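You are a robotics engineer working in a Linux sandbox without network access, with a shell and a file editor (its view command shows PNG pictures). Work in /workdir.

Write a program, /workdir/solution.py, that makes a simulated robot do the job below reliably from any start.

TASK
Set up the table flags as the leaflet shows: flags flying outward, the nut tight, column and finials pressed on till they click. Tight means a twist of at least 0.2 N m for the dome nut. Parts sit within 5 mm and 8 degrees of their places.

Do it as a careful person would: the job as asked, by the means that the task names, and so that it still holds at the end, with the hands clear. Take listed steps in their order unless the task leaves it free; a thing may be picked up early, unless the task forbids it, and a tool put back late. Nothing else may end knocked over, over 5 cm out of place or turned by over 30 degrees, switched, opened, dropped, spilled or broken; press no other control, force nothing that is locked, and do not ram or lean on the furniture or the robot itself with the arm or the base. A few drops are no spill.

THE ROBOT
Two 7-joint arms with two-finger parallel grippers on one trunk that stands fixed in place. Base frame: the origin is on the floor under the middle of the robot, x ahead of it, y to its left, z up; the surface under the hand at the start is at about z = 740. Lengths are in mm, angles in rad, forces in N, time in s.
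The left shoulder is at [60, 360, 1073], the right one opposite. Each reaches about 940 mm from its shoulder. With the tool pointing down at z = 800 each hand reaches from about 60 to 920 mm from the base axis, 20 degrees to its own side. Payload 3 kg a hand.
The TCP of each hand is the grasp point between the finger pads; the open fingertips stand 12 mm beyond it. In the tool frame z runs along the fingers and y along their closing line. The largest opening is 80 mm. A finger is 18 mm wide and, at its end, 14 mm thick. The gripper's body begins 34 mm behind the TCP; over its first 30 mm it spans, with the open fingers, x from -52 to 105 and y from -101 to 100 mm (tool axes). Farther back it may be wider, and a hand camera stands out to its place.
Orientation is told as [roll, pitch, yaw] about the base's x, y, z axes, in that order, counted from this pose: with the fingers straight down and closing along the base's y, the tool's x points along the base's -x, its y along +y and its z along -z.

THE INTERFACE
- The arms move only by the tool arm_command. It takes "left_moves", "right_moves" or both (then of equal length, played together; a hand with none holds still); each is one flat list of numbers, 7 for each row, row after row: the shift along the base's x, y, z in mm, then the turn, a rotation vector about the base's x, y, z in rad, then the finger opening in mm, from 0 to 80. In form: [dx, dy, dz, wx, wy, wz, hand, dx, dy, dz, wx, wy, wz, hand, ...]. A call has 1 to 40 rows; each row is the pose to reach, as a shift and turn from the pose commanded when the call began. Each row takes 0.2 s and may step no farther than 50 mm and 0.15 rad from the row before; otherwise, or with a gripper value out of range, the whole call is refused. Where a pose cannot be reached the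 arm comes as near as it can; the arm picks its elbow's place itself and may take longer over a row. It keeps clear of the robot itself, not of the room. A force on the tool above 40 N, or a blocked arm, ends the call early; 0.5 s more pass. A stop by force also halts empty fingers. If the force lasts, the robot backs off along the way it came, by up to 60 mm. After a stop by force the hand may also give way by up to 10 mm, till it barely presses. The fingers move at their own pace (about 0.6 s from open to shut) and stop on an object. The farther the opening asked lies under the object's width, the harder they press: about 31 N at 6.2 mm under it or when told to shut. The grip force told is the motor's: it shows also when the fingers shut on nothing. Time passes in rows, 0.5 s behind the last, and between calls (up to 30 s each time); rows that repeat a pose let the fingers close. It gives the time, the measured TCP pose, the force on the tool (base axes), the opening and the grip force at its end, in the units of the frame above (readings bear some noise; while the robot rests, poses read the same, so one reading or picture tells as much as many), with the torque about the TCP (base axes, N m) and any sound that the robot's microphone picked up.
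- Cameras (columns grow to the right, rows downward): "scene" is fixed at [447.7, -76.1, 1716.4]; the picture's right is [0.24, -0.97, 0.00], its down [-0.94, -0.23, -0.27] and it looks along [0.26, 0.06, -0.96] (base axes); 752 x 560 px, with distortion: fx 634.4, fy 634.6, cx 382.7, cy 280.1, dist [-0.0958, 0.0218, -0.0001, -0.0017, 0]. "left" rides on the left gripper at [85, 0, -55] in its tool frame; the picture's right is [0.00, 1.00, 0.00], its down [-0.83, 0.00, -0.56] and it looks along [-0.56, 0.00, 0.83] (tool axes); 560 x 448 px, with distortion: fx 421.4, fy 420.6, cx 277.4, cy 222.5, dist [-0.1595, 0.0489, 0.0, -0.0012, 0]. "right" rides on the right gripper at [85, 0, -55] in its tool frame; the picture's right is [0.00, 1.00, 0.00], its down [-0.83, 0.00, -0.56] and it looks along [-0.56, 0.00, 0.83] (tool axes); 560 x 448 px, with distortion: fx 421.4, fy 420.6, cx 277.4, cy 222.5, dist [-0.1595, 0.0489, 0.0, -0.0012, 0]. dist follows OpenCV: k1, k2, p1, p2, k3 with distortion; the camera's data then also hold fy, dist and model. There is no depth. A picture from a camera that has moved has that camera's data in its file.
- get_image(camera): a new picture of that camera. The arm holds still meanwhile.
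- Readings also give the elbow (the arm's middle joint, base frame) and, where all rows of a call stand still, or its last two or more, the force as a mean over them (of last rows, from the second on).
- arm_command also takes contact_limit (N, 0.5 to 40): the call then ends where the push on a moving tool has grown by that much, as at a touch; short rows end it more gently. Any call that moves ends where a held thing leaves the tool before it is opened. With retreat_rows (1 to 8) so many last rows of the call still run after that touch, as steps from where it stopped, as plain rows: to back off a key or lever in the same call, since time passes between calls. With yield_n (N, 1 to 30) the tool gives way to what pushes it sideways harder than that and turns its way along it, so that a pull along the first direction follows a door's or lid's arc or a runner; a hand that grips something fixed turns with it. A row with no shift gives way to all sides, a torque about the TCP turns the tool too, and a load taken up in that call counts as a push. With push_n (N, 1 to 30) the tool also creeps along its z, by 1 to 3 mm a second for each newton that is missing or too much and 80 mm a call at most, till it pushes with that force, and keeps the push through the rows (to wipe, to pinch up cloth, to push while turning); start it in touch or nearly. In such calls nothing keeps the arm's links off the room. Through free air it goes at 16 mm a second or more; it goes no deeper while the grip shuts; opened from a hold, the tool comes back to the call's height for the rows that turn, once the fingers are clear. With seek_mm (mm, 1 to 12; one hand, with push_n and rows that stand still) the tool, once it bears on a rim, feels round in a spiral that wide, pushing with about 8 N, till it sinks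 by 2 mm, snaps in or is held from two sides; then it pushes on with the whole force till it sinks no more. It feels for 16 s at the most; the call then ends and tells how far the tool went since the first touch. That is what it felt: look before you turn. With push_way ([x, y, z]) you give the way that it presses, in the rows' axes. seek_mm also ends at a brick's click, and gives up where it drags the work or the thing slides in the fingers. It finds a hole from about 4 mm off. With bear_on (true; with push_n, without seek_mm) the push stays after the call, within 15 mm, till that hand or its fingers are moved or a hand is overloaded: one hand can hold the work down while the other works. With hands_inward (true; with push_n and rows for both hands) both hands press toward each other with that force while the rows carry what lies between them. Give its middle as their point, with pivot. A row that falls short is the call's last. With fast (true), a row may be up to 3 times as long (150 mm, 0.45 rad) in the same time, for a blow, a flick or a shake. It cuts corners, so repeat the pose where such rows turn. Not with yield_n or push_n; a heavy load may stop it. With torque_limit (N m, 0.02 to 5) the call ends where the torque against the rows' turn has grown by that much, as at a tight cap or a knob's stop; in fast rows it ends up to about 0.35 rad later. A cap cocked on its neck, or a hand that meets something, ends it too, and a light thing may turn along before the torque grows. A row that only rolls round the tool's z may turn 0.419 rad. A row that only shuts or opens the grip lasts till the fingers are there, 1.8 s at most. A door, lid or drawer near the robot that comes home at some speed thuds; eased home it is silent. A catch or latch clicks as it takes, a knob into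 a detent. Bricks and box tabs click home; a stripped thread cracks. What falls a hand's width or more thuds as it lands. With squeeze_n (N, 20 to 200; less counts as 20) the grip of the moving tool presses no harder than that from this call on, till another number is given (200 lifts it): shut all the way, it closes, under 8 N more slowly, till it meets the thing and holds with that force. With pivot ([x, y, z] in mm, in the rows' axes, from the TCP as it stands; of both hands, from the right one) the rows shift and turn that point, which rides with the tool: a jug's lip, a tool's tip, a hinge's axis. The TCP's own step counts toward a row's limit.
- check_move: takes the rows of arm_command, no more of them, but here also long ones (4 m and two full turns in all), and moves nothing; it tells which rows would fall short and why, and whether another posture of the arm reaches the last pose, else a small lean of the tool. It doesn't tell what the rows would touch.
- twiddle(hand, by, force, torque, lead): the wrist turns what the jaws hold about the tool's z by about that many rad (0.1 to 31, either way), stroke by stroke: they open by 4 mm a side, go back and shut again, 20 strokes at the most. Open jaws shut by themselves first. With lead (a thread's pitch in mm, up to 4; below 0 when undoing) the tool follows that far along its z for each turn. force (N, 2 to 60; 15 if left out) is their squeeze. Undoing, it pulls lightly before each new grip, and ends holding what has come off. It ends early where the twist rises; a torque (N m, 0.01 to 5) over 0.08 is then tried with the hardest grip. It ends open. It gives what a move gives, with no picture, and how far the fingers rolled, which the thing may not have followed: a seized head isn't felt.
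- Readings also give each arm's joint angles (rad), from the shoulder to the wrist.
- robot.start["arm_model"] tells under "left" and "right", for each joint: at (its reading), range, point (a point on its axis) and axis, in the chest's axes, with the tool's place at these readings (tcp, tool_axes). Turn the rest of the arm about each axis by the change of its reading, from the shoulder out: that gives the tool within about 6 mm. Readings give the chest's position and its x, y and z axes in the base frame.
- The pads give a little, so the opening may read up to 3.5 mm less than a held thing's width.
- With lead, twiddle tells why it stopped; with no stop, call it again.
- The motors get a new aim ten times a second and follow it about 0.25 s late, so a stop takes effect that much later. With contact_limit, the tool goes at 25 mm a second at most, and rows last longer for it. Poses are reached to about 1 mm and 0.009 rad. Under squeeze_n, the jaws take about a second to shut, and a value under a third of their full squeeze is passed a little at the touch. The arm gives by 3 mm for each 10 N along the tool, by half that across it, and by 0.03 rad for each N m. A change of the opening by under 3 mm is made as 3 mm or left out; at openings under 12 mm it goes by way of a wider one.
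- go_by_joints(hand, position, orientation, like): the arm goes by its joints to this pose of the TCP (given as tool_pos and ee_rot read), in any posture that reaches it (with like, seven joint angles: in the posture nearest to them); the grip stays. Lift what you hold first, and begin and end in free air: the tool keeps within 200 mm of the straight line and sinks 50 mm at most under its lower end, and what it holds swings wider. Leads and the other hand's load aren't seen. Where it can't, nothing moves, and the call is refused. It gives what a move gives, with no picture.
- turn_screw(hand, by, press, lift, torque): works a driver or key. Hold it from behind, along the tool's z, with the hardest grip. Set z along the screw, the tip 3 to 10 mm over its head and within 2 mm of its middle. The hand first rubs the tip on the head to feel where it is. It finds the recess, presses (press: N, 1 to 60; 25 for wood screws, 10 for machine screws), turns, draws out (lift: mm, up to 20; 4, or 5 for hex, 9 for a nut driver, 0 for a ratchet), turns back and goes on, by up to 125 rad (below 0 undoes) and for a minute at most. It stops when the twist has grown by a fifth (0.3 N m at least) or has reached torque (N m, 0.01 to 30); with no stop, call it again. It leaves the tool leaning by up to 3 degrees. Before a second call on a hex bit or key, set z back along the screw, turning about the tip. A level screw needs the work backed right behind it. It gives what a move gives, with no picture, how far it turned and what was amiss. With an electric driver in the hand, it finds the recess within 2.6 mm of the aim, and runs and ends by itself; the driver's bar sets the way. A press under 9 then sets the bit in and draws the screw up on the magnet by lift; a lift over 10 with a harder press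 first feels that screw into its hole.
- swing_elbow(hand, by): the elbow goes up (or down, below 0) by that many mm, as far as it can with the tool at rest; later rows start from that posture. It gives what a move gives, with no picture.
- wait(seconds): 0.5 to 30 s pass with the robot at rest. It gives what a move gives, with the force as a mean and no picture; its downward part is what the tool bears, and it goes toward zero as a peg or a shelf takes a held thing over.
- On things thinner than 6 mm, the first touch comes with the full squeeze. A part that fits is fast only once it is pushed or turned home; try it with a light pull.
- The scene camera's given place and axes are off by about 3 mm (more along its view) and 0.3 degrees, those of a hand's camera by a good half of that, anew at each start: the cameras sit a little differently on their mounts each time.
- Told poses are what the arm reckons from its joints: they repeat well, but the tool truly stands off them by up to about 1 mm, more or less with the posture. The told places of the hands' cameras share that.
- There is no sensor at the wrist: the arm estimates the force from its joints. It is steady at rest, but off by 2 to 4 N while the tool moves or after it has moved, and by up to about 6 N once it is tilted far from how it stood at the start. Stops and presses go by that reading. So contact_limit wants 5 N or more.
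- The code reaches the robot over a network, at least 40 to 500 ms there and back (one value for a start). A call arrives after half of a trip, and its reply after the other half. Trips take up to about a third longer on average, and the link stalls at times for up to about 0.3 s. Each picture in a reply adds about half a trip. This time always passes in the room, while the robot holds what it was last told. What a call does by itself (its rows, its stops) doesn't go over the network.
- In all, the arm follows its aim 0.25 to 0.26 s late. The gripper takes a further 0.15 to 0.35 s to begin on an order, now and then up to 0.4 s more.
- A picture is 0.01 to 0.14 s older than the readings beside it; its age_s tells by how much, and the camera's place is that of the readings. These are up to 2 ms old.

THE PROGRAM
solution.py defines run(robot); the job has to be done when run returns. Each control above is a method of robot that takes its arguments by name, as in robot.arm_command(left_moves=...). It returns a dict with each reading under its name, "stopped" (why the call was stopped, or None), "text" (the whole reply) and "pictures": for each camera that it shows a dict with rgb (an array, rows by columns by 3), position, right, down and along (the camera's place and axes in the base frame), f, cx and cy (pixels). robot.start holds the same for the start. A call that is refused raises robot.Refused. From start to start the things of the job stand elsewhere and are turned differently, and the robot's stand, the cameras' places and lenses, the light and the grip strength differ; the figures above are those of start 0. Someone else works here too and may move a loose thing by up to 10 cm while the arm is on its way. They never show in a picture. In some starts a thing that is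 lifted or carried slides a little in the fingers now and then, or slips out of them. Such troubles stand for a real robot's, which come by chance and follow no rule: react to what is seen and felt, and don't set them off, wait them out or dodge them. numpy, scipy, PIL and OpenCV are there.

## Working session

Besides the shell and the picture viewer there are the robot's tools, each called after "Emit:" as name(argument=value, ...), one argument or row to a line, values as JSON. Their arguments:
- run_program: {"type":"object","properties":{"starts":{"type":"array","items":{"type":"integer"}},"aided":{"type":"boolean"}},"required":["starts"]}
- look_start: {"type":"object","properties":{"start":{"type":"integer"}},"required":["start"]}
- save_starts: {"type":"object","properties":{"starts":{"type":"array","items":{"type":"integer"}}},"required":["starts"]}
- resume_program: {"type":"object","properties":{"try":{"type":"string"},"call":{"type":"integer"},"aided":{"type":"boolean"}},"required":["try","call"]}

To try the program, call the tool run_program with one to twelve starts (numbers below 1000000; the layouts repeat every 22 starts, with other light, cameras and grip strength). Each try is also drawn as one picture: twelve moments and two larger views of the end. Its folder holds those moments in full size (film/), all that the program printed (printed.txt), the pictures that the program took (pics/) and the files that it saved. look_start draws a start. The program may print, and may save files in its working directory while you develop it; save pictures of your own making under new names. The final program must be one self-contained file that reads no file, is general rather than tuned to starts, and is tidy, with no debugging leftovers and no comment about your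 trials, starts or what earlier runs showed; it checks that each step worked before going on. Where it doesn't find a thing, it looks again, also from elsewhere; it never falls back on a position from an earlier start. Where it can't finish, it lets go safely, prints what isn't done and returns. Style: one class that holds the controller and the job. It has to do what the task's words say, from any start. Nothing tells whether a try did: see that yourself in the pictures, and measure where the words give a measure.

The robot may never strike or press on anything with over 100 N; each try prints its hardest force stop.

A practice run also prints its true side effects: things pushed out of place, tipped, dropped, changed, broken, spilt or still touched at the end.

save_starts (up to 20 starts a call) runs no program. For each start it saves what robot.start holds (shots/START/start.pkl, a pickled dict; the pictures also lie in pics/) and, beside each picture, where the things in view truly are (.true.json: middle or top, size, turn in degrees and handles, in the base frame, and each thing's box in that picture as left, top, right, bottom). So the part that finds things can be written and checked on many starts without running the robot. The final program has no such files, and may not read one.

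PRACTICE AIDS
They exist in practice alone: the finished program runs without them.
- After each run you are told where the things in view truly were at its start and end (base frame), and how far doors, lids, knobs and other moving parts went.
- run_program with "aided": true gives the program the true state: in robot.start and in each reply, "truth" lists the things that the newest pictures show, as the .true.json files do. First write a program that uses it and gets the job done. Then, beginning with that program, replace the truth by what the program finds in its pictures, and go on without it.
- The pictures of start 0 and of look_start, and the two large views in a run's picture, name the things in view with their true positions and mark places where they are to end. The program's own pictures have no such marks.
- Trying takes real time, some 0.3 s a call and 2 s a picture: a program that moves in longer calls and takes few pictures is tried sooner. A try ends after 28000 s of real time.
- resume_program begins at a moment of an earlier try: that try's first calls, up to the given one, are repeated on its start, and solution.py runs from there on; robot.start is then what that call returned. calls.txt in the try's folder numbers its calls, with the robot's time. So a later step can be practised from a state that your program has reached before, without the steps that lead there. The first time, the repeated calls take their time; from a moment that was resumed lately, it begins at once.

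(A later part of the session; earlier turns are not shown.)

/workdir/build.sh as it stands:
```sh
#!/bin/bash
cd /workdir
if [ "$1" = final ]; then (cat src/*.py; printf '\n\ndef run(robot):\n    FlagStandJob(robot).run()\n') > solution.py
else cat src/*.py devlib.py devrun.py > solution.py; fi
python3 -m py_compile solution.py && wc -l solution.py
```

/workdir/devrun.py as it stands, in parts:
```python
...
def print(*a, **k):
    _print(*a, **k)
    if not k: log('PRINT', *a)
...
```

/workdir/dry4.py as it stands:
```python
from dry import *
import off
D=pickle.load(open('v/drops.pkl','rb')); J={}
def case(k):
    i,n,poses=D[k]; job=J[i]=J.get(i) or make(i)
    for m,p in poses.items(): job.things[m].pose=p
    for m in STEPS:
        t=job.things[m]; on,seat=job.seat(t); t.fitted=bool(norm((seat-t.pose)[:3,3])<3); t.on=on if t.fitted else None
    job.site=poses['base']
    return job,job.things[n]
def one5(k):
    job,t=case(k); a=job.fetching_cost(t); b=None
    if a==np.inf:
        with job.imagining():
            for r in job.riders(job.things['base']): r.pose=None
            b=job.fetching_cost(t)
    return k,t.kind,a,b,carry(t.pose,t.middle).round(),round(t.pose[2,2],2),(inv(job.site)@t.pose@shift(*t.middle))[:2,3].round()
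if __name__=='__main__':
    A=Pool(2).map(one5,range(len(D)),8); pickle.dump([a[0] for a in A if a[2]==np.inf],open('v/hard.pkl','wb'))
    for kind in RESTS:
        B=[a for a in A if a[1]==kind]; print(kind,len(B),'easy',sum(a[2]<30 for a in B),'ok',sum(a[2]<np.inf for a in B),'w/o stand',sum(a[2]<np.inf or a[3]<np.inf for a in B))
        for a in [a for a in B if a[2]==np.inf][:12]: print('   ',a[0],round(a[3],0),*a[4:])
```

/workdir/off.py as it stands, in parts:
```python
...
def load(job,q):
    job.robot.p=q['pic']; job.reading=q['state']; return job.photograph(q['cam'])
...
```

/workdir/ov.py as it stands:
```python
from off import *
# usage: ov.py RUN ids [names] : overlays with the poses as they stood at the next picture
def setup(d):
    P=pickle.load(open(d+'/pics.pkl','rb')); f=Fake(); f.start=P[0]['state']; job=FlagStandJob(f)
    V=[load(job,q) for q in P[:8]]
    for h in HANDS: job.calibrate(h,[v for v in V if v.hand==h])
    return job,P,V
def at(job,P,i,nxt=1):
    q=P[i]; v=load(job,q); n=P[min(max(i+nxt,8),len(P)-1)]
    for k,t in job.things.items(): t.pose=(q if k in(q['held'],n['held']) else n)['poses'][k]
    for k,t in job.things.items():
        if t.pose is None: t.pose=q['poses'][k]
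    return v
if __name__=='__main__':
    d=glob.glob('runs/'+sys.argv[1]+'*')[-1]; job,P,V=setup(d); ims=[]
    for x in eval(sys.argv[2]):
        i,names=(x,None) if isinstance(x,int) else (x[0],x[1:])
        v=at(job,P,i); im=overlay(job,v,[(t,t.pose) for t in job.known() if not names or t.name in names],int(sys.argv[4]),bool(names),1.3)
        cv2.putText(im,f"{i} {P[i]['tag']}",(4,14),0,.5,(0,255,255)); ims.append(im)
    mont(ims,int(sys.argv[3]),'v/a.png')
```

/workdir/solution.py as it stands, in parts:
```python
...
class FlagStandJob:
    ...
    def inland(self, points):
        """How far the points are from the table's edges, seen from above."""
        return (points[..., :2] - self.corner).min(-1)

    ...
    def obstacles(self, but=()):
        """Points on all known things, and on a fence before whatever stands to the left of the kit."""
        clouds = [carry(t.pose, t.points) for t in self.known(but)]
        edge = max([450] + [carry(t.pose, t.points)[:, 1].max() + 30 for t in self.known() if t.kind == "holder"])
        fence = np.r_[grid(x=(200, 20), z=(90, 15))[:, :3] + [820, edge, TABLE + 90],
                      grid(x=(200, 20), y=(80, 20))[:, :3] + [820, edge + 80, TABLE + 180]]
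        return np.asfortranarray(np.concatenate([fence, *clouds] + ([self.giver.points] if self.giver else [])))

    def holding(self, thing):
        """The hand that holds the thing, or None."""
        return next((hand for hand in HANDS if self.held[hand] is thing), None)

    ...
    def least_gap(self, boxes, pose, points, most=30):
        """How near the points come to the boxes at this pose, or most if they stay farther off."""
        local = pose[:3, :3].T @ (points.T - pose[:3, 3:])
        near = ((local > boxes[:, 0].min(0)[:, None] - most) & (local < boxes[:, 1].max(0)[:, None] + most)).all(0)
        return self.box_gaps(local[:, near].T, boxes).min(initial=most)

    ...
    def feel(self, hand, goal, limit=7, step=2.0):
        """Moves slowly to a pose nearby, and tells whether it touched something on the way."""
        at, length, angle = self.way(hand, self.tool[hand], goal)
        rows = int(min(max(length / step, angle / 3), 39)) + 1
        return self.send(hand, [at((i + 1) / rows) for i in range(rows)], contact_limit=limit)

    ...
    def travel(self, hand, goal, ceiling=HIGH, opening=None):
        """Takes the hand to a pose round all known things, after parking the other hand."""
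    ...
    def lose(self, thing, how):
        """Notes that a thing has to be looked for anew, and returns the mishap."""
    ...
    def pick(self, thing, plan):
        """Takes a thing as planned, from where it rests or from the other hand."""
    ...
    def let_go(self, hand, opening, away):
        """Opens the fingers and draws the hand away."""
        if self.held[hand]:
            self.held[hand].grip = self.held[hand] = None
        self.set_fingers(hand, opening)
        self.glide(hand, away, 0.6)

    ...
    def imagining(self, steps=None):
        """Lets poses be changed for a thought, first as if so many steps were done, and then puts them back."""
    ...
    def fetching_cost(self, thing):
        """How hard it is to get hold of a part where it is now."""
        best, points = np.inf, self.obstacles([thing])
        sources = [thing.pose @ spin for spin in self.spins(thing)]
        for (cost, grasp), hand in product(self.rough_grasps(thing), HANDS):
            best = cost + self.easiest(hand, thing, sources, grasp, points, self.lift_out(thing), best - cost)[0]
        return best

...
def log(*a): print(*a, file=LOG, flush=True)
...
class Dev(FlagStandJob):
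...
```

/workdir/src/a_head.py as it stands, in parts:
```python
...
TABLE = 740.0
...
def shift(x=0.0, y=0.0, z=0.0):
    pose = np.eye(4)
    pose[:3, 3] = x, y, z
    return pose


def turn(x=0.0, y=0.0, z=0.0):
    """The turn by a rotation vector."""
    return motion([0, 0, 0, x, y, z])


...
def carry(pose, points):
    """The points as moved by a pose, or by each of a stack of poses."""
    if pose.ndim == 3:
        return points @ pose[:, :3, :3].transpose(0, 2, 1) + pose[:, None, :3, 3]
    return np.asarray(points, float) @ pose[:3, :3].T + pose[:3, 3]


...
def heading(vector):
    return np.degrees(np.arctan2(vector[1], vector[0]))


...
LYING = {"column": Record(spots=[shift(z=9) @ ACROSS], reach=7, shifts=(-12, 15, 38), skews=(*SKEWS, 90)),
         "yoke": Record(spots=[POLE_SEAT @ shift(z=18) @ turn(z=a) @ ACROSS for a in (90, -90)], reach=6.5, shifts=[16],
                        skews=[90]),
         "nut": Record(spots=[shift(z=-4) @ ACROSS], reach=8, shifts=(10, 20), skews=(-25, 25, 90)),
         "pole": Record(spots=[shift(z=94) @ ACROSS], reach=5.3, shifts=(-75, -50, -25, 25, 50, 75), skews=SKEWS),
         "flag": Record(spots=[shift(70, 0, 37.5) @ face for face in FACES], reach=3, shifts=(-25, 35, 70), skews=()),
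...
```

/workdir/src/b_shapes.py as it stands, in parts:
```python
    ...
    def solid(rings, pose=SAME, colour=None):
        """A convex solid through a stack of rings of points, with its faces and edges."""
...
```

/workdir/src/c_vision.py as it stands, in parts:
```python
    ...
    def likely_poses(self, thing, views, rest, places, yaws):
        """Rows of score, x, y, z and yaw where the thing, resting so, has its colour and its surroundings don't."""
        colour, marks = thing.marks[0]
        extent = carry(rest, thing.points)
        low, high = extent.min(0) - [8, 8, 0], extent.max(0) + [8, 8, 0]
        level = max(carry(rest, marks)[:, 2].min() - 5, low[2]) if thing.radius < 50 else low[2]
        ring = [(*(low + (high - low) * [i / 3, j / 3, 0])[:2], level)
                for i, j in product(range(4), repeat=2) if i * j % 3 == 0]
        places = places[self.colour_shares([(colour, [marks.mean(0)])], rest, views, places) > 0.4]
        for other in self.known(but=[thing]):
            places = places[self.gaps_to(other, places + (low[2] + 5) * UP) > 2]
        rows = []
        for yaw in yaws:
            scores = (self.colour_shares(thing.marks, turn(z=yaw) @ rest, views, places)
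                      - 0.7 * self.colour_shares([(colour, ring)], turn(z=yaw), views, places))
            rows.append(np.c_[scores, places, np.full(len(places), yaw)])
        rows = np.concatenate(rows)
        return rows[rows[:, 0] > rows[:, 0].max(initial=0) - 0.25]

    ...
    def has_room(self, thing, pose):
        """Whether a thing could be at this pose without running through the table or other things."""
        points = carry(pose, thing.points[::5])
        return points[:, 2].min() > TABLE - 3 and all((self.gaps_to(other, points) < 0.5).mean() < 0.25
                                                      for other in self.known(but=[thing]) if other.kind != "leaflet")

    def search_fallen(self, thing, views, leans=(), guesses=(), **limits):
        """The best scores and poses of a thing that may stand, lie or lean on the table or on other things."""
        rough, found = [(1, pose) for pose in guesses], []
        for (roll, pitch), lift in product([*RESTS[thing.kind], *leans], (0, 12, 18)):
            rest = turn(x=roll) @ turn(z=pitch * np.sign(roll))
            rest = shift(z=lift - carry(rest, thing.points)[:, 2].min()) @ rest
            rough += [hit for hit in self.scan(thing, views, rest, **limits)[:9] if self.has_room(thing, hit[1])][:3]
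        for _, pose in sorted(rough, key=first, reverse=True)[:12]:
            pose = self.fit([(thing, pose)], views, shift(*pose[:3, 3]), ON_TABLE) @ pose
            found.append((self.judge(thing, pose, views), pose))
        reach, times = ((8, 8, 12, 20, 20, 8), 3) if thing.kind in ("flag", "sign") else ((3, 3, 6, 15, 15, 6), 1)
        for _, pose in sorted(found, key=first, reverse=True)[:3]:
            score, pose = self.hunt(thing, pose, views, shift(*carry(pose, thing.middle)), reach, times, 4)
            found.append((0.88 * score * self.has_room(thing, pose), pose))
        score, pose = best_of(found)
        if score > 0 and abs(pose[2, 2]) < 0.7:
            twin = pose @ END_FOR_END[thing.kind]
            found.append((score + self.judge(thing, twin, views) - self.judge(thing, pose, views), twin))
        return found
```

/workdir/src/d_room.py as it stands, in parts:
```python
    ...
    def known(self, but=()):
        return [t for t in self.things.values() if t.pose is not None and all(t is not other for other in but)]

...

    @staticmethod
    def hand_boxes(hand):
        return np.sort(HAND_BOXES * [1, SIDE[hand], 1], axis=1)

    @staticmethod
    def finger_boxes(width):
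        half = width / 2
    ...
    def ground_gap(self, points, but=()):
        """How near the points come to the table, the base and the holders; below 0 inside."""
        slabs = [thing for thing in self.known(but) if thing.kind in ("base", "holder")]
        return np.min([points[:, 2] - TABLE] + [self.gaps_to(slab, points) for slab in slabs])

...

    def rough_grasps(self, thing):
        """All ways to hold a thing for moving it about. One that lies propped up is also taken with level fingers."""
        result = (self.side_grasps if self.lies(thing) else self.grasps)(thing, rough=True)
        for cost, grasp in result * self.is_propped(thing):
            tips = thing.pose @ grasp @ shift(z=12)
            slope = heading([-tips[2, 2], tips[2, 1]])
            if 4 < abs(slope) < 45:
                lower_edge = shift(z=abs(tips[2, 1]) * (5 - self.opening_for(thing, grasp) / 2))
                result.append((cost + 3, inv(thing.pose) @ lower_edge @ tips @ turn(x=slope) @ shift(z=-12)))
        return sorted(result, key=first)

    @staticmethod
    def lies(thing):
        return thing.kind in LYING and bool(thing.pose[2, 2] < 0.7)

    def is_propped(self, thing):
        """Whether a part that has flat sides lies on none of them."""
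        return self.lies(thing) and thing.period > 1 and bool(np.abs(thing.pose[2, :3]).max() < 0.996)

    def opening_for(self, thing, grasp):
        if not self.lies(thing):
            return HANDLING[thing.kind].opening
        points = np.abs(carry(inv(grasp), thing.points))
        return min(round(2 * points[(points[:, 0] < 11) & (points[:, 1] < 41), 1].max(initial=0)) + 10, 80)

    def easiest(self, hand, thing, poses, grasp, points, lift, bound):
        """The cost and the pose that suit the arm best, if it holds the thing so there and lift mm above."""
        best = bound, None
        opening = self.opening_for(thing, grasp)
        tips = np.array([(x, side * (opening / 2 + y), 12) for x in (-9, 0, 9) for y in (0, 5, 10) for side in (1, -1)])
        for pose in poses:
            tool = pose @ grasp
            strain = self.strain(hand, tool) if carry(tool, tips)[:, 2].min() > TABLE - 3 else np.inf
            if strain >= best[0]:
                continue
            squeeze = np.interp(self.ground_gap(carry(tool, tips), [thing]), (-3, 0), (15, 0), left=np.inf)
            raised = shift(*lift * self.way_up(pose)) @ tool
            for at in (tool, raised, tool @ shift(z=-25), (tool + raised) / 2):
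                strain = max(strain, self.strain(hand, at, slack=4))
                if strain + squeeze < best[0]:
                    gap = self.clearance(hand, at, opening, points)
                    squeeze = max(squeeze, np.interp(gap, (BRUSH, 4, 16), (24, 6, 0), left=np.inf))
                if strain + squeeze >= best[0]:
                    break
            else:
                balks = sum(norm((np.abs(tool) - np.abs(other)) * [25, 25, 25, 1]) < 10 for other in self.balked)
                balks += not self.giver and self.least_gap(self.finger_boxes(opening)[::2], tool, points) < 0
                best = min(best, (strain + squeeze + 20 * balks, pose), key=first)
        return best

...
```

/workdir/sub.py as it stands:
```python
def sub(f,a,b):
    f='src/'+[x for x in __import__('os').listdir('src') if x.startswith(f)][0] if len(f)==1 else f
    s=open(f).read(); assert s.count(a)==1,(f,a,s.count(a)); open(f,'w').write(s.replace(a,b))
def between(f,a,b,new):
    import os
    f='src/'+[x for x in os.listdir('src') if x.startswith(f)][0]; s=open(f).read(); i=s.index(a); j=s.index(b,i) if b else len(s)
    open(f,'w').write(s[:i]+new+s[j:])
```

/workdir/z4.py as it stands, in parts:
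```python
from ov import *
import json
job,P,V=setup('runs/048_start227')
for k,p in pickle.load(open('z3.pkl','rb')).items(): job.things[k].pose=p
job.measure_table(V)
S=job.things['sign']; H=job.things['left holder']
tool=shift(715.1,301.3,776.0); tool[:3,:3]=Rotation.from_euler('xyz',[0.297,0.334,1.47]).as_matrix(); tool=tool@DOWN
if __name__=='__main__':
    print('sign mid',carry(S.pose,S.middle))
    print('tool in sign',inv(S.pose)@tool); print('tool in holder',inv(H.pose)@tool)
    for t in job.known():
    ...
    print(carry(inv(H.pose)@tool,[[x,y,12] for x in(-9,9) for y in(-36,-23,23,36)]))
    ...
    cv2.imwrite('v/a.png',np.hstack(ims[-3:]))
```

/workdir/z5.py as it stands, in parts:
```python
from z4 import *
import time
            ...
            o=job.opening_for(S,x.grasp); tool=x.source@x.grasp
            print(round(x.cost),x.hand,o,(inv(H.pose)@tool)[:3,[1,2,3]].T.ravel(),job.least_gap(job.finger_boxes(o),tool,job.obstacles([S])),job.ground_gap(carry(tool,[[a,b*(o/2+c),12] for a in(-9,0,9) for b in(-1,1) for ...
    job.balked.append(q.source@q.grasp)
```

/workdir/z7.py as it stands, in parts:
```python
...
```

View /workdir/v/a.png

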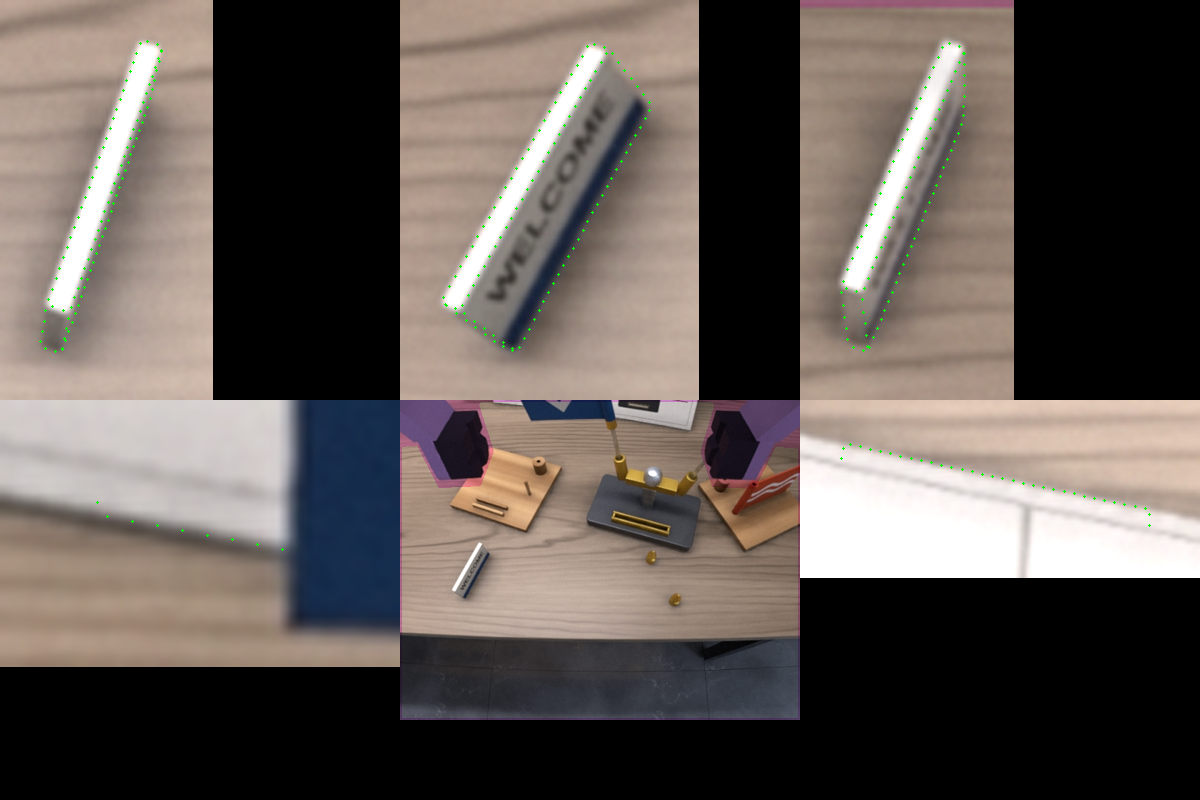

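```bash
cd /workdir && export OMP_NUM_THREADS=1 OPENBLAS_NUM_THREADS=1 MALLOC_TRIM_THRESHOLD_=1000000000 MALLOC_MMAP_THRESHOLD_=1000000000; cat > e4.py <<'E'
from sub import *
between('c','''        points = carry(pose, thing.points[::5])
        return points[:, 2].min() > TABLE - 3''','''    def search_fallen(''','''        points = carry(pose, thing.points[::5])
        for other in self.known(but=[thing]):
            gaps = [(carry(inv(other.pose), points) @ solid.normals.T - solid.levels).max(1) for solid in other.solids]
            if (np.min(gaps, 0) < 0.5).mean() > 0.25:
                return False
        return points[:, 2].min() > TABLE - 3

''')
sub('c','''        colour, marks = thing.marks[0]
''','''        colour, marks = thing.marks[-1 if thing.kind == "sign" and rest[2, 2] > 0.9 else 0]  # as shows from above
''')
between('d','''    def rough_grasps(''','''    @staticmethod
    def lies(''','''    def rough_grasps(self, thing):
        """All ways to hold a thing for moving it about.

        One that lies propped up is also taken with the fingers partly levelled, so that both get at it.
        """
        result = (self.side_grasps if self.lies(thing) else self.grasps)(thing, rough=True)
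        for cost, grasp in result * self.is_propped(thing):
            tool, opening = thing.pose @ grasp, self.opening_for(thing, grasp)
            roll = 0.4 * heading([-tool[2, 2], tool[2, 1]])
            tool = tool @ shift(z=12) @ turn(x=roll) @ shift(z=np.radians(abs(roll)) * (opening / 2 - 5) - 12)
            rise = max(0, TABLE + 0.3 - carry(tool, self.fingertips(opening))[:, 2].min()
                       + carry(thing.pose, thing.points)[:, 2].min() - TABLE)
            result.append((cost + 1 + roll ** 2 / 10 + rise ** 2, inv(thing.pose) @ shift(z=rise) @ tool))
        return sorted(result, key=first)

''')
sub('d','''            rise = max(0, TABLE + 0.3 - carry(tool, self.fingertips(opening))[:, 2].min()
                       + carry(thing.pose, thing.points)[:, 2].min() - TABLE)
            result.append((cost + 1 + roll ** 2 / 10 + rise ** 2, inv(thing.pose) @ shift(z=rise) @ tool))
''','''            rise = max(0, 0.3 - self.ground_gap(carry(tool, self.fingertips(opening))))
            if rise < LYING[thing.kind].reach + 2.5:
                result.append((cost + 1 + roll ** 2 / 10 + rise ** 2 / 2, inv(thing.pose) @ shift(z=rise) @ tool))
''')
sub('d','''        tips = np.array([(x, side * (opening / 2 + y), 12) for x in (-9, 0, 9) for y in (0, 5, 10) for side in (1, -1)])
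''','''        tips = self.fingertips(opening)
''')
sub('d','''    @staticmethod
    def box_gaps(''','''    @staticmethod
    def fingertips(width):
        return np.array([(x, side * (width / 2 + y), 12) for x in (-9, 0, 9) for y in (0, 5, 10) for side in (1, -1)])

    @staticmethod
    def box_gaps(''')
E
python3 e4.py && ./build.sh && awk 'length>120' src/*.py; sed -i 's/^ims=.*//' z7.py; sed -i 's/^            print(round(x.cost),x.hand,o,/            print(round(x.cost),x.hand,o,getattr(x,"target",SAME)[2],/' z5.py; (python3 z7.py > /tmp/z7 &  python3 z5.py; wait; cat /tmp/z7)
```

```text
2236 solution.py
-2.2623502756503058
[701.98 264.91 759.93]
2.630624532699585 27.091064678671167
43 left 48 [  0.   1.   0. 743.] [ -0.05  -0.98   0.17   0.16  -0.18  -0.97   0.05 -21.38  31.27] 0.448649075124413 -0.32097283938196597
2.2572021484375 27.10201731187925
48 left 59 [  0.   1.   0. 743.] [ -0.49  -0.86   0.15   0.03  -0.19  -0.98  -0.32 -21.63  31.03] 0.9773715352524395 -0.464457204626342
2.525348663330078 27.10201731187925
51 left 47 [  0.   1.   0. 743.] [  0.03   0.99  -0.17   0.33  -0.17  -0.93 -41.84 -17.97  32.  ] 0.4187922515050868 -0.4617769280273478
false 0.6486475599807935 [0.   0.71 0.71] [  8.21 -82.84  14.85] true 0.7003156871073564
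0.62 [597.46 331.35 758.61] [-0.    0.01  1.  ]
0.7 [597.52 331.4  758.  ] [-0.  0.  1.]
0.7 [597.52 331.4  758.  ] [-0.  0.  1.]
0.7 [597.52 331.4  758.  ] [-0.  0.  1.]
[np.float64(0.74), np.float64(0.73), np.float64(0.57)] [np.float64(0.74), np.float64(0.73), np.float64(0.57)]
```

```bash
cd /workdir && cat > xprop.py <<'E'

# experiment: lay the sign against the edge of a holder or of the base, and stop once it lies flat
_advance = Dev.advance
def propping(self):
    S = self.things['sign']
    if not hasattr(self, 'rng'):
        self.rng = r = np.random.default_rng(int(self.robot.start['left_tool_pos'][0] * 10) + SEED)
        self.site = self.things['base'].pose; pts = self.obstacles([S])
        for k in range(300):
            n = r.choice(['left holder', 'right holder', 'base'], p=[.4, .45, .15]); H = self.things[n]; a = r.choice([0, 90, 180, 270]); h = H.boxes[0][1][2]
            d = r.uniform(24, 30) if h < 15 else r.uniform(24, 28)
            foot = H.pose @ turn(z=a) @ shift(r.uniform(-25, 25), -H.boxes[0][1][1 if a % 180 == 0 else 0] - d - 3) @ turn(z=180 + r.uniform(-3, 3))
            goal = foot @ shift(y=-3, z=0.7) @ turn(x=20) @ shift(y=3)
            lying = foot @ shift(y=-3) @ turn(x=90 - np.degrees(np.arctan(h / d))) @ shift(y=3)
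            if self.least_gap(S.boxes, lying, self.obstacles([S, H])) < 6 or self.inland(foot[:3, 3]) < 60: continue
            with self.imagining():
                S.pose = lying; c = self.fetching_cost(S)
            plan = c < 60 and self.plan(S, [goal])
            if plan: break
        self.pick(S, plan); h = plan.hand
        self.travel(h, shift(z=25) @ goal @ inv(S.grip)); self.feel(h, goal @ inv(S.grip), 7, 2)
        log('PROP', n, d, c)
        self.let_go(h, 12, self.tool[h] @ shift(z=-45))
        raise self.lose(S, 'was propped')
    return (S.pose is not None and not self.holding(S) and not self.is_propped(S)) or self.reading['time'] > 600 or _advance(self)
Dev.advance = propping
Dev.clear_hands = lambda self: None
E
./build.sh && (echo "SEED=1"; cat xprop.py) >> solution.py && python3 -c "import ast;ast.parse(open('solution.py').read())"
```

```text
2236 solution.py
```

Emit:
run_program(
  starts=[1,6,10,19,4,11],
  aided=true,
)

```text
start 1: the program ran to its end; ended at 254 s after 82 calls; force stops 0; side effects: none; picture: runs/052_start1/film.png
truly, at the start (base frame, mm): flag stand base middle [746.0, -20.0, 756.0], turned 102.0 degrees; two socket yoke middle [580.0, -274.0, 760.0], turned 100.0 degrees; flag pole middle [720.0, 171.0, 847.0], turned -105.0 degrees; blue flag middle [680.0, 235.0, 789.0], turned 75.0 degrees; flag pole middle [794.0, -219.0, 847.0], turned -96.0 degrees; red flag middle [735.0, -261.0, 789.0], turned -96.0 degrees; welcome sign middle [634.0, 242.0, 770.0], turned -105.0 degrees; square column middle [545.0, 179.0, 773.0], turned -52.0 degrees; dome nut middle [616.0, 77.0, 750.0], turned -18.0 degrees; spear finial middle [560.0, 49.0, 755.0], turned -106.0 degrees; spear finial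 middle [569.0, -17.0, 755.0], turned -89.0 degrees; flag holder middle [684.0, 229.0, 763.0], turned -105.0 degrees; flag holder middle [741.0, -256.0, 763.0], turned -96.0 degrees; grooved post middle [775.0, 531.0, 834.0], turned -90.0 degrees; thumb nut middle [655.0, 530.0, 748.0], turned 180.0 degrees
truly, at the end (base frame, mm): flag stand base middle [746.0, -20.0, 756.0], turned 102.0 degrees; two socket yoke middle [580.0, -274.0, 760.0], turned 100.0 degrees; flag pole middle [720.0, 171.0, 847.0], turned -105.0 degrees; blue flag middle [680.0, 235.0, 789.0], turned 75.0 degrees; flag pole middle [794.0, -219.0, 847.0], turned -96.0 degrees; red flag middle [735.0, -261.0, 789.0], turned -96.0 degrees; welcome sign middle [728.0, 86.0, 743.0], turned 13.0 degrees; dome nut middle [616.0, 77.0, 750.0], turned -18.0 degrees; spear finial middle [560.0, 49.0, 755.0], turned -106.0 degrees; spear finial middle [569.0, -17.0, 755.0], turned -89.0 degrees; flag holder middle [684.0, 229.0, 763.0], turned -105.0 degrees; leaflet middle [1009.0, -45.0, 873.0], turned -84.0 degrees; flag holder middle [741.0, -256.0, 763.0], turned -96.0 degrees; grooved post middle [775.0, 531.0, 834.0], turned -90.0 degrees
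the sign was propped
Not done: the column is not fitted, the yoke is not fitted, the nut is not fitted, the left pole is not fitted, the right pole is not fitted, the left flag is not fitted, the right flag is not fitted, the left finial is not fitted, the right finial is not fitted, the sign is not fitted, the nut is not tight

start 6: the program ran to its end; ended at 649 s after 194 calls; force stops 0; side effects: none; picture: runs/052_start6/film.png
truly, at the start (base frame, mm): flag stand base middle [756.0, 25.0, 756.0], turned -98.0 degrees; two socket yoke middle [613.0, 41.0, 760.0], turned -44.0 degrees; flag pole middle [779.0, 203.0, 847.0], turned -108.0 degrees; blue flag middle [744.0, 269.0, 789.0], turned 72.0 degrees; flag pole middle [699.0, -145.0, 847.0], turned -104.0 degrees; red flag middle [635.0, -178.0, 789.0], turned -104.0 degrees; welcome sign middle [698.0, 279.0, 770.0], turned -108.0 degrees; square column middle [545.0, 246.0, 773.0], turned 83.0 degrees; dome nut middle [594.0, 186.0, 750.0], turned -64.0 degrees; spear finial middle [596.0, 119.0, 755.0], turned 41.0 degrees; spear finial middle [585.0, 239.0, 755.0], turned -171.0 degrees; flag holder middle [641.0, -175.0, 763.0], turned -104.0 degrees; grooved post middle [775.0, 581.0, 834.0], turned -90.0 degrees; thumb nut middle [655.0, 580.0, 748.0], turned 180.0 degrees; flag holder middle [747.0, 263.0, 763.0], turned -108.0 degrees; grooved post middle [775.0, 646.0, 834.0], turned -90.0 degrees
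truly, at the end (base frame, mm): flag stand base middle [756.0, 25.0, 756.0], turned -98.0 degrees; two socket yoke middle [613.0, 41.0, 760.0], turned -44.0 degrees; flag pole middle [779.0, 203.0, 847.0], turned -108.0 degrees; blue flag middle [744.0, 269.0, 789.0], turned 72.0 degrees; flag pole middle [699.0, -142.0, 847.0], turned -104.0 degrees; red flag middle [635.0, -177.0, 789.0], turned -104.0 degrees; welcome sign middle [680.0, -60.0, 743.0], turned -59.0 degrees; square column middle [545.0, 246.0, 773.0], turned 83.0 degrees; dome nut middle [594.0, 186.0, 750.0], turned -64.0 degrees; spear finial middle [596.0, 119.0, 755.0], turned 41.0 degrees; spear finial middle [585.0, 239.0, 755.0], turned -171.0 degrees; flag holder middle [641.0, -175.0, 763.0], turned -104.0 degrees; leaflet middle [998.0, 48.0, 873.0], turned -93.0 degrees; flag holder middle [747.0, 263.0, 763.0], turned -108.0 degrees
the sign was propped
the hand touched something on its way to the sign
the hand touched something on its way to the sign
the fingers missed the sign
Not done: the column is not fitted, the yoke is not fitted, the nut is not fitted, the left pole is not fitted, the right pole is not fitted, the left flag is not fitted, the right flag is not fitted, the left finial is not fitted, the right finial is not fitted, the sign is not fitted, the nut is not tight

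start 10: the program ran to its end; ended at 485 s after 131 calls; force stops 1, the hardest at 40 N; side effects: none; picture: runs/052_start10/film.png
truly, at the start (base frame, mm): flag stand base middle [783.0, 95.0, 756.0], turned -55.0 degrees; two socket yoke middle [578.0, -57.0, 760.0], turned -94.0 degrees; flag pole middle [792.0, 244.0, 847.0], turned -110.0 degrees; blue flag middle [759.0, 311.0, 789.0], turned 70.0 degrees; flag pole middle [761.0, -66.0, 847.0], turned -65.0 degrees; red flag middle [732.0, -132.0, 789.0], turned -65.0 degrees; welcome sign middle [714.0, 323.0, 770.0], turned -110.0 degrees; square column middle [608.0, 345.0, 773.0], turned -141.0 degrees; dome nut middle [637.0, 155.0, 750.0], turned 128.0 degrees; spear finial middle [559.0, 34.0, 755.0], turned -23.0 degrees; spear finial middle [625.0, 64.0, 755.0], turned 85.0 degrees; flag holder middle [735.0, -126.0, 763.0], turned -65.0 degrees; thumb nut middle [655.0, 630.0, 748.0], turned 180.0 degrees; grooved post middle [775.0, 631.0, 834.0], turned -90.0 degrees; flag holder middle [762.0, 305.0, 763.0], turned -110.0 degrees; thumb nut middle [655.0, 695.0, 748.0], turned 180.0 degrees
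truly, at the end (base frame, mm): flag stand base middle [783.0, 95.0, 756.0], turned -55.0 degrees; two socket yoke middle [578.0, -57.0, 760.0], turned -94.0 degrees; flag pole middle [792.0, 244.0, 847.0], turned -110.0 degrees; blue flag middle [759.0, 311.0, 789.0], turned 70.0 degrees; flag pole middle [761.0, -67.0, 847.0], turned -64.0 degrees; red flag middle [735.0, -136.0, 789.0], turned -64.0 degrees; welcome sign middle [665.0, -4.0, 743.0], turned 25.0 degrees; square column middle [608.0, 345.0, 773.0], turned -141.0 degrees; dome nut middle [637.0, 155.0, 750.0], turned 128.0 degrees; spear finial middle [559.0, 34.0, 755.0], turned -23.0 degrees; spear finial middle [625.0, 64.0, 755.0], turned 85.0 degrees; flag holder middle [737.0, -129.0, 763.0], turned -64.0 degrees; flag holder middle [762.0, 305.0, 763.0], turned -110.0 degrees; leaflet middle [1046.0, 150.0, 873.0], turned -102.0 degrees
the sign was propped
the fingers missed the sign
Not done: the column is not fitted, the yoke is not fitted, the nut is not fitted, the left pole is not fitted, the right pole is not fitted, the left flag is not fitted, the right flag is not fitted, the left finial is not fitted, the right finial is not fitted, the sign is not fitted, the nut is not tight

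start 19: the program ran to its end; ended at 60 s after 25 calls; force stops 0; side effects: none; picture: runs/052_start19/film.png
truly, at the start (base frame, mm): flag stand base middle [776.0, -6.0, 756.0], turned 132.0 degrees; two socket yoke middle [576.0, -118.0, 760.0], turned -156.0 degrees; flag pole middle [778.0, 150.0, 847.0], turned -107.0 degrees; blue flag middle [742.0, 216.0, 789.0], turned 73.0 degrees; flag pole middle [797.0, -203.0, 847.0], turned -104.0 degrees; red flag middle [732.0, -235.0, 789.0], turned -104.0 degrees; welcome sign middle [696.0, 225.0, 770.0], turned -107.0 degrees; square column middle [561.0, 277.0, 773.0], turned -103.0 degrees; dome nut middle [577.0, 94.0, 750.0], turned 109.0 degrees; spear finial middle [631.0, 209.0, 755.0], turned 112.0 degrees; spear finial middle [599.0, 4.0, 755.0], turned -126.0 degrees; flag holder middle [745.0, 210.0, 763.0], turned -107.0 degrees; flag holder middle [738.0, -232.0, 763.0], turned -104.0 degrees
truly, at the end (base frame, mm): flag stand base middle [776.0, -6.0, 756.0], turned 132.0 degrees; two socket yoke middle [576.0, -118.0, 760.0], turned -156.0 degrees; flag pole middle [778.0, 150.0, 847.0], turned -107.0 degrees; blue flag middle [742.0, 216.0, 789.0], turned 73.0 degrees; flag pole middle [797.0, -203.0, 847.0], turned -104.0 degrees; red flag middle [732.0, -235.0, 789.0], turned -104.0 degrees; welcome sign middle [696.0, 225.0, 770.0], turned -107.0 degrees; square column middle [561.0, 277.0, 773.0], turned -103.0 degrees; dome nut middle [577.0, 94.0, 750.0], turned 109.0 degrees; spear finial middle [631.0, 209.0, 755.0], turned 112.0 degrees; spear finial middle [599.0, 4.0, 755.0], turned -126.0 degrees; flag holder middle [738.0, -232.0, 763.0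], turned -104.0 degrees; leaflet middle [1013.0, -31.0, 873.0], turned -96.0 degrees
FAILED AttributeError("'numpy.bool' object has no attribute 'hand'")

start 4: the program ran to its end; ended at 427 s after 126 calls; force stops 0; side effects: none; picture: runs/052_start4/film.png
truly, at the start (base frame, mm): flag stand base middle [796.0, 68.0, 756.0], turned -169.0 degrees; two socket yoke middle [610.0, -1.0, 760.0], turned 92.0 degrees; flag pole middle [793.0, 287.0, 847.0], turned -61.0 degrees; blue flag middle [721.0, 307.0, 789.0], turned 119.0 degrees; flag pole middle [831.0, -113.0, 847.0], turned -118.0 degrees; red flag middle [761.0, -130.0, 789.0], turned -118.0 degrees; welcome sign middle [682.0, 280.0, 770.0], turned -61.0 degrees; square column middle [580.0, 231.0, 773.0], turned 140.0 degrees; dome nut middle [591.0, -89.0, 750.0], turned 91.0 degrees; spear finial middle [609.0, 93.0, 755.0], turned 85.0 degrees; spear finial middle [515.0, 58.0, 755.0], turned 119.0 degrees; flag holder middle [727.0, 305.0, 763.0], turned -61.0 degrees; flag holder middle [768.0, -128.0, 763.0], turned -118.0 degrees; grooved post middle [775.0, 631.0, 834.0], turned -90.0 degrees
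truly, at the end (base frame, mm): flag stand base middle [796.0, 68.0, 756.0], turned -169.0 degrees; two socket yoke middle [610.0, -1.0, 760.0], turned 92.0 degrees; flag pole middle [793.0, 287.0, 847.0], turned -61.0 degrees; blue flag middle [721.0, 307.0, 789.0], turned 119.0 degrees; flag pole middle [831.0, -113.0, 847.0], turned -118.0 degrees; red flag middle [761.0, -130.0, 789.0], turned -118.0 degrees; welcome sign middle [603.0, -194.0, 743.0], turned -43.0 degrees; square column middle [580.0, 231.0, 773.0], turned 140.0 degrees; dome nut middle [591.0, -89.0, 750.0], turned 91.0 degrees; spear finial middle [609.0, 93.0, 755.0], turned 85.0 degrees; spear finial middle [515.0, 58.0, 755.0], turned 119.0 degrees; flag holder middle [768.0, -128.0, 763.0], turned -118.0 degrees
the sign was propped
the hand touched something on its way to the sign
Not done: the column is not fitted, the yoke is not fitted, the nut is not fitted, the left pole is not fitted, the right pole is not fitted, the left flag is not fitted, the right flag is not fitted, the left finial is not fitted, the right finial is not fitted, the sign is not fitted, the nut is not tight

start 11: the program ran to its end; ended at 60 s after 25 calls; force stops 0; side effects: none; picture: runs/052_start11/film.png
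truly, at the start (base frame, mm): flag stand base middle [738.0, 18.0, 756.0], turned -90.0 degrees; two socket yoke middle [575.0, 101.0, 760.0], turned 92.0 degrees; flag pole middle [736.0, 233.0, 847.0], turned -77.0 degrees; blue flag middle [671.0, 272.0, 789.0], turned 103.0 degrees; flag pole middle [814.0, -127.0, 847.0], turned -90.0 degrees; red flag middle [760.0, -174.0, 789.0], turned -90.0 degrees; welcome sign middle [627.0, 257.0, 770.0], turned -77.0 degrees; square column middle [555.0, 199.0, 773.0], turned -69.0 degrees; dome nut middle [646.0, 94.0, 750.0], turned -90.0 degrees; spear finial middle [576.0, -78.0, 755.0], turned 176.0 degrees; spear finial middle [823.0, 86.0, 755.0], turned 102.0 degrees; flag holder middle [677.0, 268.0, 763.0], turned -77.0 degrees; grooved post middle [775.0, 581.0, 834.0], turned -90.0 degrees; flag holder middle [765.0, -170.0, 763.0], turned -90.0 degrees
truly, at the end (base frame, mm): flag stand base middle [738.0, 18.0, 756.0], turned -90.0 degrees; two socket yoke middle [575.0, 101.0, 760.0], turned 92.0 degrees; flag pole middle [736.0, 233.0, 847.0], turned -77.0 degrees; blue flag middle [671.0, 272.0, 789.0], turned 103.0 degrees; flag pole middle [814.0, -127.0, 847.0], turned -90.0 degrees; red flag middle [760.0, -174.0, 789.0], turned -90.0 degrees; welcome sign middle [627.0, 257.0, 770.0], turned -77.0 degrees; square column middle [555.0, 199.0, 773.0], turned -69.0 degrees; dome nut middle [646.0, 94.0, 750.0], turned -90.0 degrees; spear finial middle [576.0, -78.0, 755.0], turned 176.0 degrees; spear finial middle [823.0, 86.0, 755.0], turned 102.0 degrees; flag holder middle [765.0, -170.0, 763.0], turned -90.0 degrees; leaflet middle [1014.0, -33.0, 873.0], turned -101.0 degrees
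FAILED AttributeError("'NoneType' object has no attribute 'hand'")
```

```bash
cd /workdir && ./build.sh; for s in 10 6 4; do echo == $s; sed -n '/PROP/,$p' runs/052_start$s/log.txt | grep -v "locate\|set_fingers(.*, 80)\|survey\|sweep\|views_of\|refresh([^s]\|take_hold\|hold_out\|Not done" | sed 's/the force on the tool changed.*//; s/; the commanded.*//; s/\[rec,rec\]//' | cut -c1-170 | head -42; done
```

```text
2236 solution.py
== 10
PROP right holder 27.221265057840547 29.15598733860263
[48 p10 t163] let_go(left, 12, [654.1 -82.5 824.6]/24)
    [48 p10 t163] set_fingers(left, 12) -> None  [0.7, -1.4, 0.8] -0.05 11.9 0.0 [654.3 -65.2 783.2]
PRINT the sign was propped
    [75 p18 t238] find_again(sign, ) -> True 77.3s sign s=0.98 err [-1.3 -0.4  0.3] 0.1
[83 p20 t296] set_aside(sign)
[83 p20 t296] pick(sign, plan(right,45.5,tilt 83))
    [83 p20 t296] set_fingers(right, 48) -> None  [0.1, -0.1, 1.7] 0.05 48.1 0.0 [677.3 -43.5 840.1]
    [88 p21 t338] refresh(sign, [rec]) -> True  sign s=0.67 err [-1.3 -0.7  0.3] -0.0
    [88 p21 t338] feel(right, [663.4 -54.  779.4]/-155, 10, 4) -> False  [-1.1, 0.6, 2.1] 0.08 48.1 0.1 [663.2 -55.  779.2]
    [90 p22 t342] refresh(sign, ) -> True  sign s=0.59 err [-1.3 -1.   0.3] 0.1
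    [90 p22 t342] feel(right, [665.  -57.7 759.8]/-155, 10, 4) -> False  [-0.3, 0.3, 1.6] 0.08 48.1 0.0 [664.9 -57.6 759.6]
   ! 92 ['stopped in row 1 (right hand): the force on the tool passed its limit at 40 N (the readings are from after the stop)
    [91 p22 t344] set_fingers(right, 0) -> None  [0.0, 0.6, 1.5] 0.06 0.0 0.7 [664.5 -57.1 760.4]
[92 p22 t350] let_go(right, 48, [661.5 -49.5 804. ]/-155)
    [92 p22 t350] set_fingers(right, 48) -> None  [1.6, -1.2, 7.7] -0.01 47.9 0.0 [666.3 -56.6 764.4]
PRINT the fingers missed the sign
    [120 p30 t422] refresh(sign, ) -> False  sign s=0.05 err [ 16.7 -47.    6.3] 0.1
    [120 p30 t422] find_again(sign, ) -> True 64.4s sign s=0.96 err [-0.8  0.2  0. ] 0.4
cpu 265.357914118
== 6
PROP right holder 28.372579750276916 34.015992891948756
[42 p10 t130] let_go(left, 12, [619.6 -91.1 822.7]/167)
    [42 p10 t130] set_fingers(left, 12) -> None  [-0.7, 0.1, 1.3] 0.18 12.2 0.0 [623.4 -76.3 780.4]
PRINT the sign was propped
    [66 p18 t187] find_again(sign, ) -> True 80.4s sign s=0.96 err [-0.1 -1.3  0.2] 0.5
[78 p20 t247] set_aside(sign)
[78 p20 t247] pick(sign, plan(left,30.5,tilt 90))
    [78 p20 t247] set_fingers(left, 46) -> None  [-2.5, 0.7, -0.5] 0.18 46.1 0.1 [668.8 -58.7 834.8]
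    [83 p21 t294] refresh(sign, [rec]) -> True  sign s=0.82 err [ 0.5 -0.1  0.2] 0.3
    [83 p21 t294] feel(left, [607.5 -66.1 779.4]/-7, 10, 4) -> False  [-1.0, 0.9, 0.4] 0.31 46.1 0.0 [607.6 -66.  779.3]
    [85 p22 t297] refresh(sign, ) -> True  sign s=0.79 err [ 0.5 -0.2  0.2] 0.1
   ! 86 ["stopped in row 6 (left hand): 
    [85 p22 t297] feel(left, [612.8 -73.3 761.5]/-7, 10, 4) -> True  [-1.5, 0.8, 2.2] 0.31 46.1 0.2 [611.3 -72.1 765.7]
PRINT the hand touched something on its way to the sign
    [115 p30 t366] refresh(sign, ) -> True  sign s=0.71 err [-0.   0.7  0.2] 0.2
[115 p30 t366] set_aside(sign)
[115 p30 t366] pick(sign, plan(left,51.0,tilt 90))
    [120 p30 t409] set_fingers(left, 46) -> None  [-0.7, 1.2, -0.1] 0.12 46.1 0.0 [ 379.1  362.8 1089.8]
    [124 p31 t422] refresh(sign, [rec]) -> True  sign s=0.81 err [ 0.7 -0.1  0.2] 0.2
    [124 p31 t422] feel(left, [607.7 -66.  779.4]/-7, 10, 4) -> False  [-2.1, 0.3, 0.0] 0.32 46.1 0.1 [607.5 -65.5 779. ]
    [126 p32 t424] refresh(sign, ) -> True  sign s=0.80 err [ 0.5 -0.1  0.2] 0.3
   ! 127 ["stopped in row 6 (left hand): 
    [126 p32 t424] feel(left, [612.8 -73.4 761.5]/-7, 10, 4) -> True  [-2.5, 0.4, 0.7] 0.22 46.1 0.1 [610.5 -71.7 766.1]
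PRINT the hand touched something on its way to the sign
    [151 p40 t487] refresh(sign, ) -> True  sign s=0.76 err [0.  0.6 0.2] 0.5
[151 p40 t487] set_aside(sign)
[151 p40 t487] pick(sign, plan(left,57.3,tilt 86))
    [158 p41 t536] refresh(sign, [rec]) -> True  sign s=0.71 err [0.  0.4 0.2] 0.4
    [158 p41 t536] feel(left, [652.7 -80.  780.2]/123, 10, 4) -> False  [-0.8, -0.7, 0.4] 0.26 80.0 0.1 [652.5 -80.1 780. ]
    [160 p42 t538] refresh(sign, ) -> True  sign s=0.65 err [0.  0.5 0.2] 0.4
    [160 p42 t538] feel(left, [652.8 -85.  760.9]/123, 10, 4) -> False  [-3.6, 0.7, 2.5] 0.32 80.0 0.2 [652.9 -84.6 761. ]
    [161 p42 t541] set_fingers(left, 0) -> None  [-1.5, 0.5, 13.2] 0.11 0.0 32.5 [655.3 -85.3 768.7]
[162 p42 t542] let_go(left, 80, [652.6 -73.4 804.4]/123)
PRINT the fingers missed the sign
    [187 p50 t600] refresh(sign, ) -> False  sign s=0.12 err [-27.  -26.5   7.2] 45.4
    [187 p50 t600] find_again(sign, ) -> True 91.1s sign s=0.94 err [-0.2 -0.4  0.5] -0.3
cpu 359.846993427
== 4
PROP right holder 28.93170554143068 48.12238622604665
[42 p10 t133] let_go(left, 12, [757.6 -35.5 824. ]/148)
    [42 p10 t133] set_fingers(left, 12) -> None  [-2.0, 1.9, 0.1] 0.02 12.2 0.1 [771.7 -25.9 782.4]
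PRINT the sign was propped
    [66 p18 t194] find_again(sign, ) -> True 73.4s sign s=1.00 err [-1.1 -1.3 -0.7] 0.2
[78 p20 t263] set_aside(sign)
[78 p20 t263] pick(sign, plan(left,53.5,tilt 83))
    [78 p20 t263] set_fingers(left, 48) -> None  [-1.0, 1.1, -0.8] 0.02 47.8 0.1 [749.4 -16.8 883.6]
    [81 p21 t286] refresh(sign, [rec]) -> True  sign s=0.66 err [-1.4 -0.3 -0.7] 0.5
    [81 p21 t286] feel(left, [760.7 -18.8 780.5]/156, 10, 4) -> False  [0.2, 0.4, -1.7] 0.08 47.8 0.0 [760.8 -19.5 780.1]
    [83 p22 t289] refresh(sign, ) -> True  sign s=0.61 err [-1.3 -0.2 -0.7] 0.7
   ! 84 ["stopped in row 3 (left hand): 
    [83 p22 t289] feel(left, [762.  -23.7 761.1]/156, 10, 4) -> True  [-0.5, -0.1, -0.8] -0.05 47.8 0.0 [760.8 -19.8 778.1]
PRINT the hand touched something on its way to the sign
    [107 p30 t350] refresh(sign, ) -> True  sign s=0.68 err [-2.2 -0.5 -0.7] 0.4
[107 p30 t350] set_aside(sign)
[107 p30 t350] pick(sign, plan(left,55.0,tilt 83))
    [112 p30 t394] set_fingers(left, 48) -> None  [-0.7, -0.5, -1.7] -0.03 47.8 0.0 [ 380.   359.5 1090.2]
    [115 p31 t402] refresh(sign, [rec]) -> True  sign s=0.66 err [-0.8 -0.3 -0.7] 0.4
    [115 p31 t402] feel(left, [782.5 -29.9 780.5]/156, 10, 4) -> False  [-1.4, -1.6, -1.8] -0.1 47.8 0.1 [781.9 -29.7 780.1]
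    [117 p32 t404] refresh(sign, ) -> True  sign s=0.59 err [-0.8 -0.3 -0.7] 0.7
    [117 p32 t404] feel(left, [783.9 -34.7 761.1]/156, 10, 4) -> False  [-0.3, -0.1, -1.0] 0.02 47.8 0.0 [783.6 -34.4 761. ]
    [118 p32 t407] set_fingers(left, 0) -> None  [-1.0, 0.4, 1.6] 0.01 35.1 26.2 [784.1 -34.7 761.7]
    [119 p32 t409] feel(left, [784.1 -34.7 783.7]/155, 20, 3) -> False  [-0.1, -0.9, -1.7] 0.1 35.1 26.2 [783.5 -34.7 782.5]
[120 p32 t411] put_down(left, sign, [ 612.7 -182.3  743. ]/-45)
   ! 123 ["stopped in row 18 (left hand): 
    [122 p32 t418] feel(left, [ 585.7 -184.1  730.3]/135, 7, 1.50) -> True  [-1.9, -1.2, -0.9] 0.08 35.1 25.4 [ 585.8 -184.7  756.8]
[123 p32 t422] let_go(left, 48, [ 576.4 -183.3  800.8]/135)
    [123 p32 t422] set_fingers(left, 48) -> None  [-0.6, -0.4, 1.5] 0.13 47.8 0.0 [ 586.2 -184.5  757.4]
    [126 p33 t426] refresh(sign, [rec]) -> True  sign s=0.70 err [-1.8  0.6 -0. ] -0.1
cpu 206.8163896
```

```bash
cd /workdir && export OMP_NUM_THREADS=1 OPENBLAS_NUM_THREADS=1 MALLOC_TRIM_THRESHOLD_=1000000000 MALLOC_MMAP_THRESHOLD_=1000000000; cat > e5.py <<'E'
from sub import *
sub('d','''        return np.array([(x, side * (width / 2 + y), 12) for x in (-9, 0, 9) for y in (0, 5, 10) for side in (1, -1)])
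''','''        """Points on the ends of the fingers, and on the way that they go as they shut."""
        return np.array([(x, side * (width / 2 + y), 12) for x, y, side in product((-9, 0, 9), (-7, -1, 5, 10), (1, -1))])
''')
sub('d','''        return np.array([(x, side * (width / 2 + y), 12) for x, y, side in product((-9, 0, 9), (-7, -1, 5, 10), (1, -1))])
''','''        points = np.array([(x, width / 2 + y, 12) for x, y in product((-9, 0, 9), (-7, -1, 5, 10))])
        return np.r_[points, points * [1, -1, 1]]
''')
E
grep -c "on the way that they go" src/d_room.py || python3 e5.py; ./build.sh && awk 'length>120' src/*.py; python3 z5.py & python3 dry.py "[3]"; wait; cat > z8.py <<'E'
from dry4 import *
def o(k):
    job,t=case(k); return k,t.kind,job.fetching_cost(t)
if __name__=='__main__':
    H=set(pickle.load(open('v/hard.pkl','rb'))); ks=range(0,len(D),3)
    A=Pool(2).map(o,ks,8); print(len(A),'newly hard',[a[:2] for a in A if a[2]==np.inf and a[0] not in H],'newly ok',sum(a[2]<np.inf and a[0] in H for a in A),'hard',sum(a[2]==np.inf for a in A))
E
time timeout 400 python3 z8.py
```

```text
0
2238 solution.py
-2.2623502756503058
[701.98 264.91 759.93]
3.6011316776275635 27.10201731187925
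43 left 48 [  0.   1.   0. 743.] [ -0.07  -0.98   0.17  -0.01  -0.17  -0.99   0.08 -21.78  29.85] 0.21171939115362193 -0.40691533660765344
4.299154758453369 27.10201731187925
48 left 59 [  0.   1.   0. 743.] [ -0.49  -0.86   0.15   0.03  -0.19  -0.98  -0.32 -21.63  31.03] 0.9773715352524395 -0.464457204626342
3.3579137325286865 27.10201731187925
51 left 47 [  0.   1.   0. 743.] [  0.03   0.99  -0.17   0.33  -0.17  -0.93 -41.84 -17.97  32.  ] 0.4187922515050868 -0.4617769280273478
3 30s gap24 in60 al19/1.1  yok:L18/27>615,-30 bas:L7/10>730,104,-105 yok:L15/0 OK
160 newly hard [(210, 'finial'), (453, 'finial')] newly ok 3 hard 15
real	0m41.830s
user	1m20.191s
sys	0m0.228s
```

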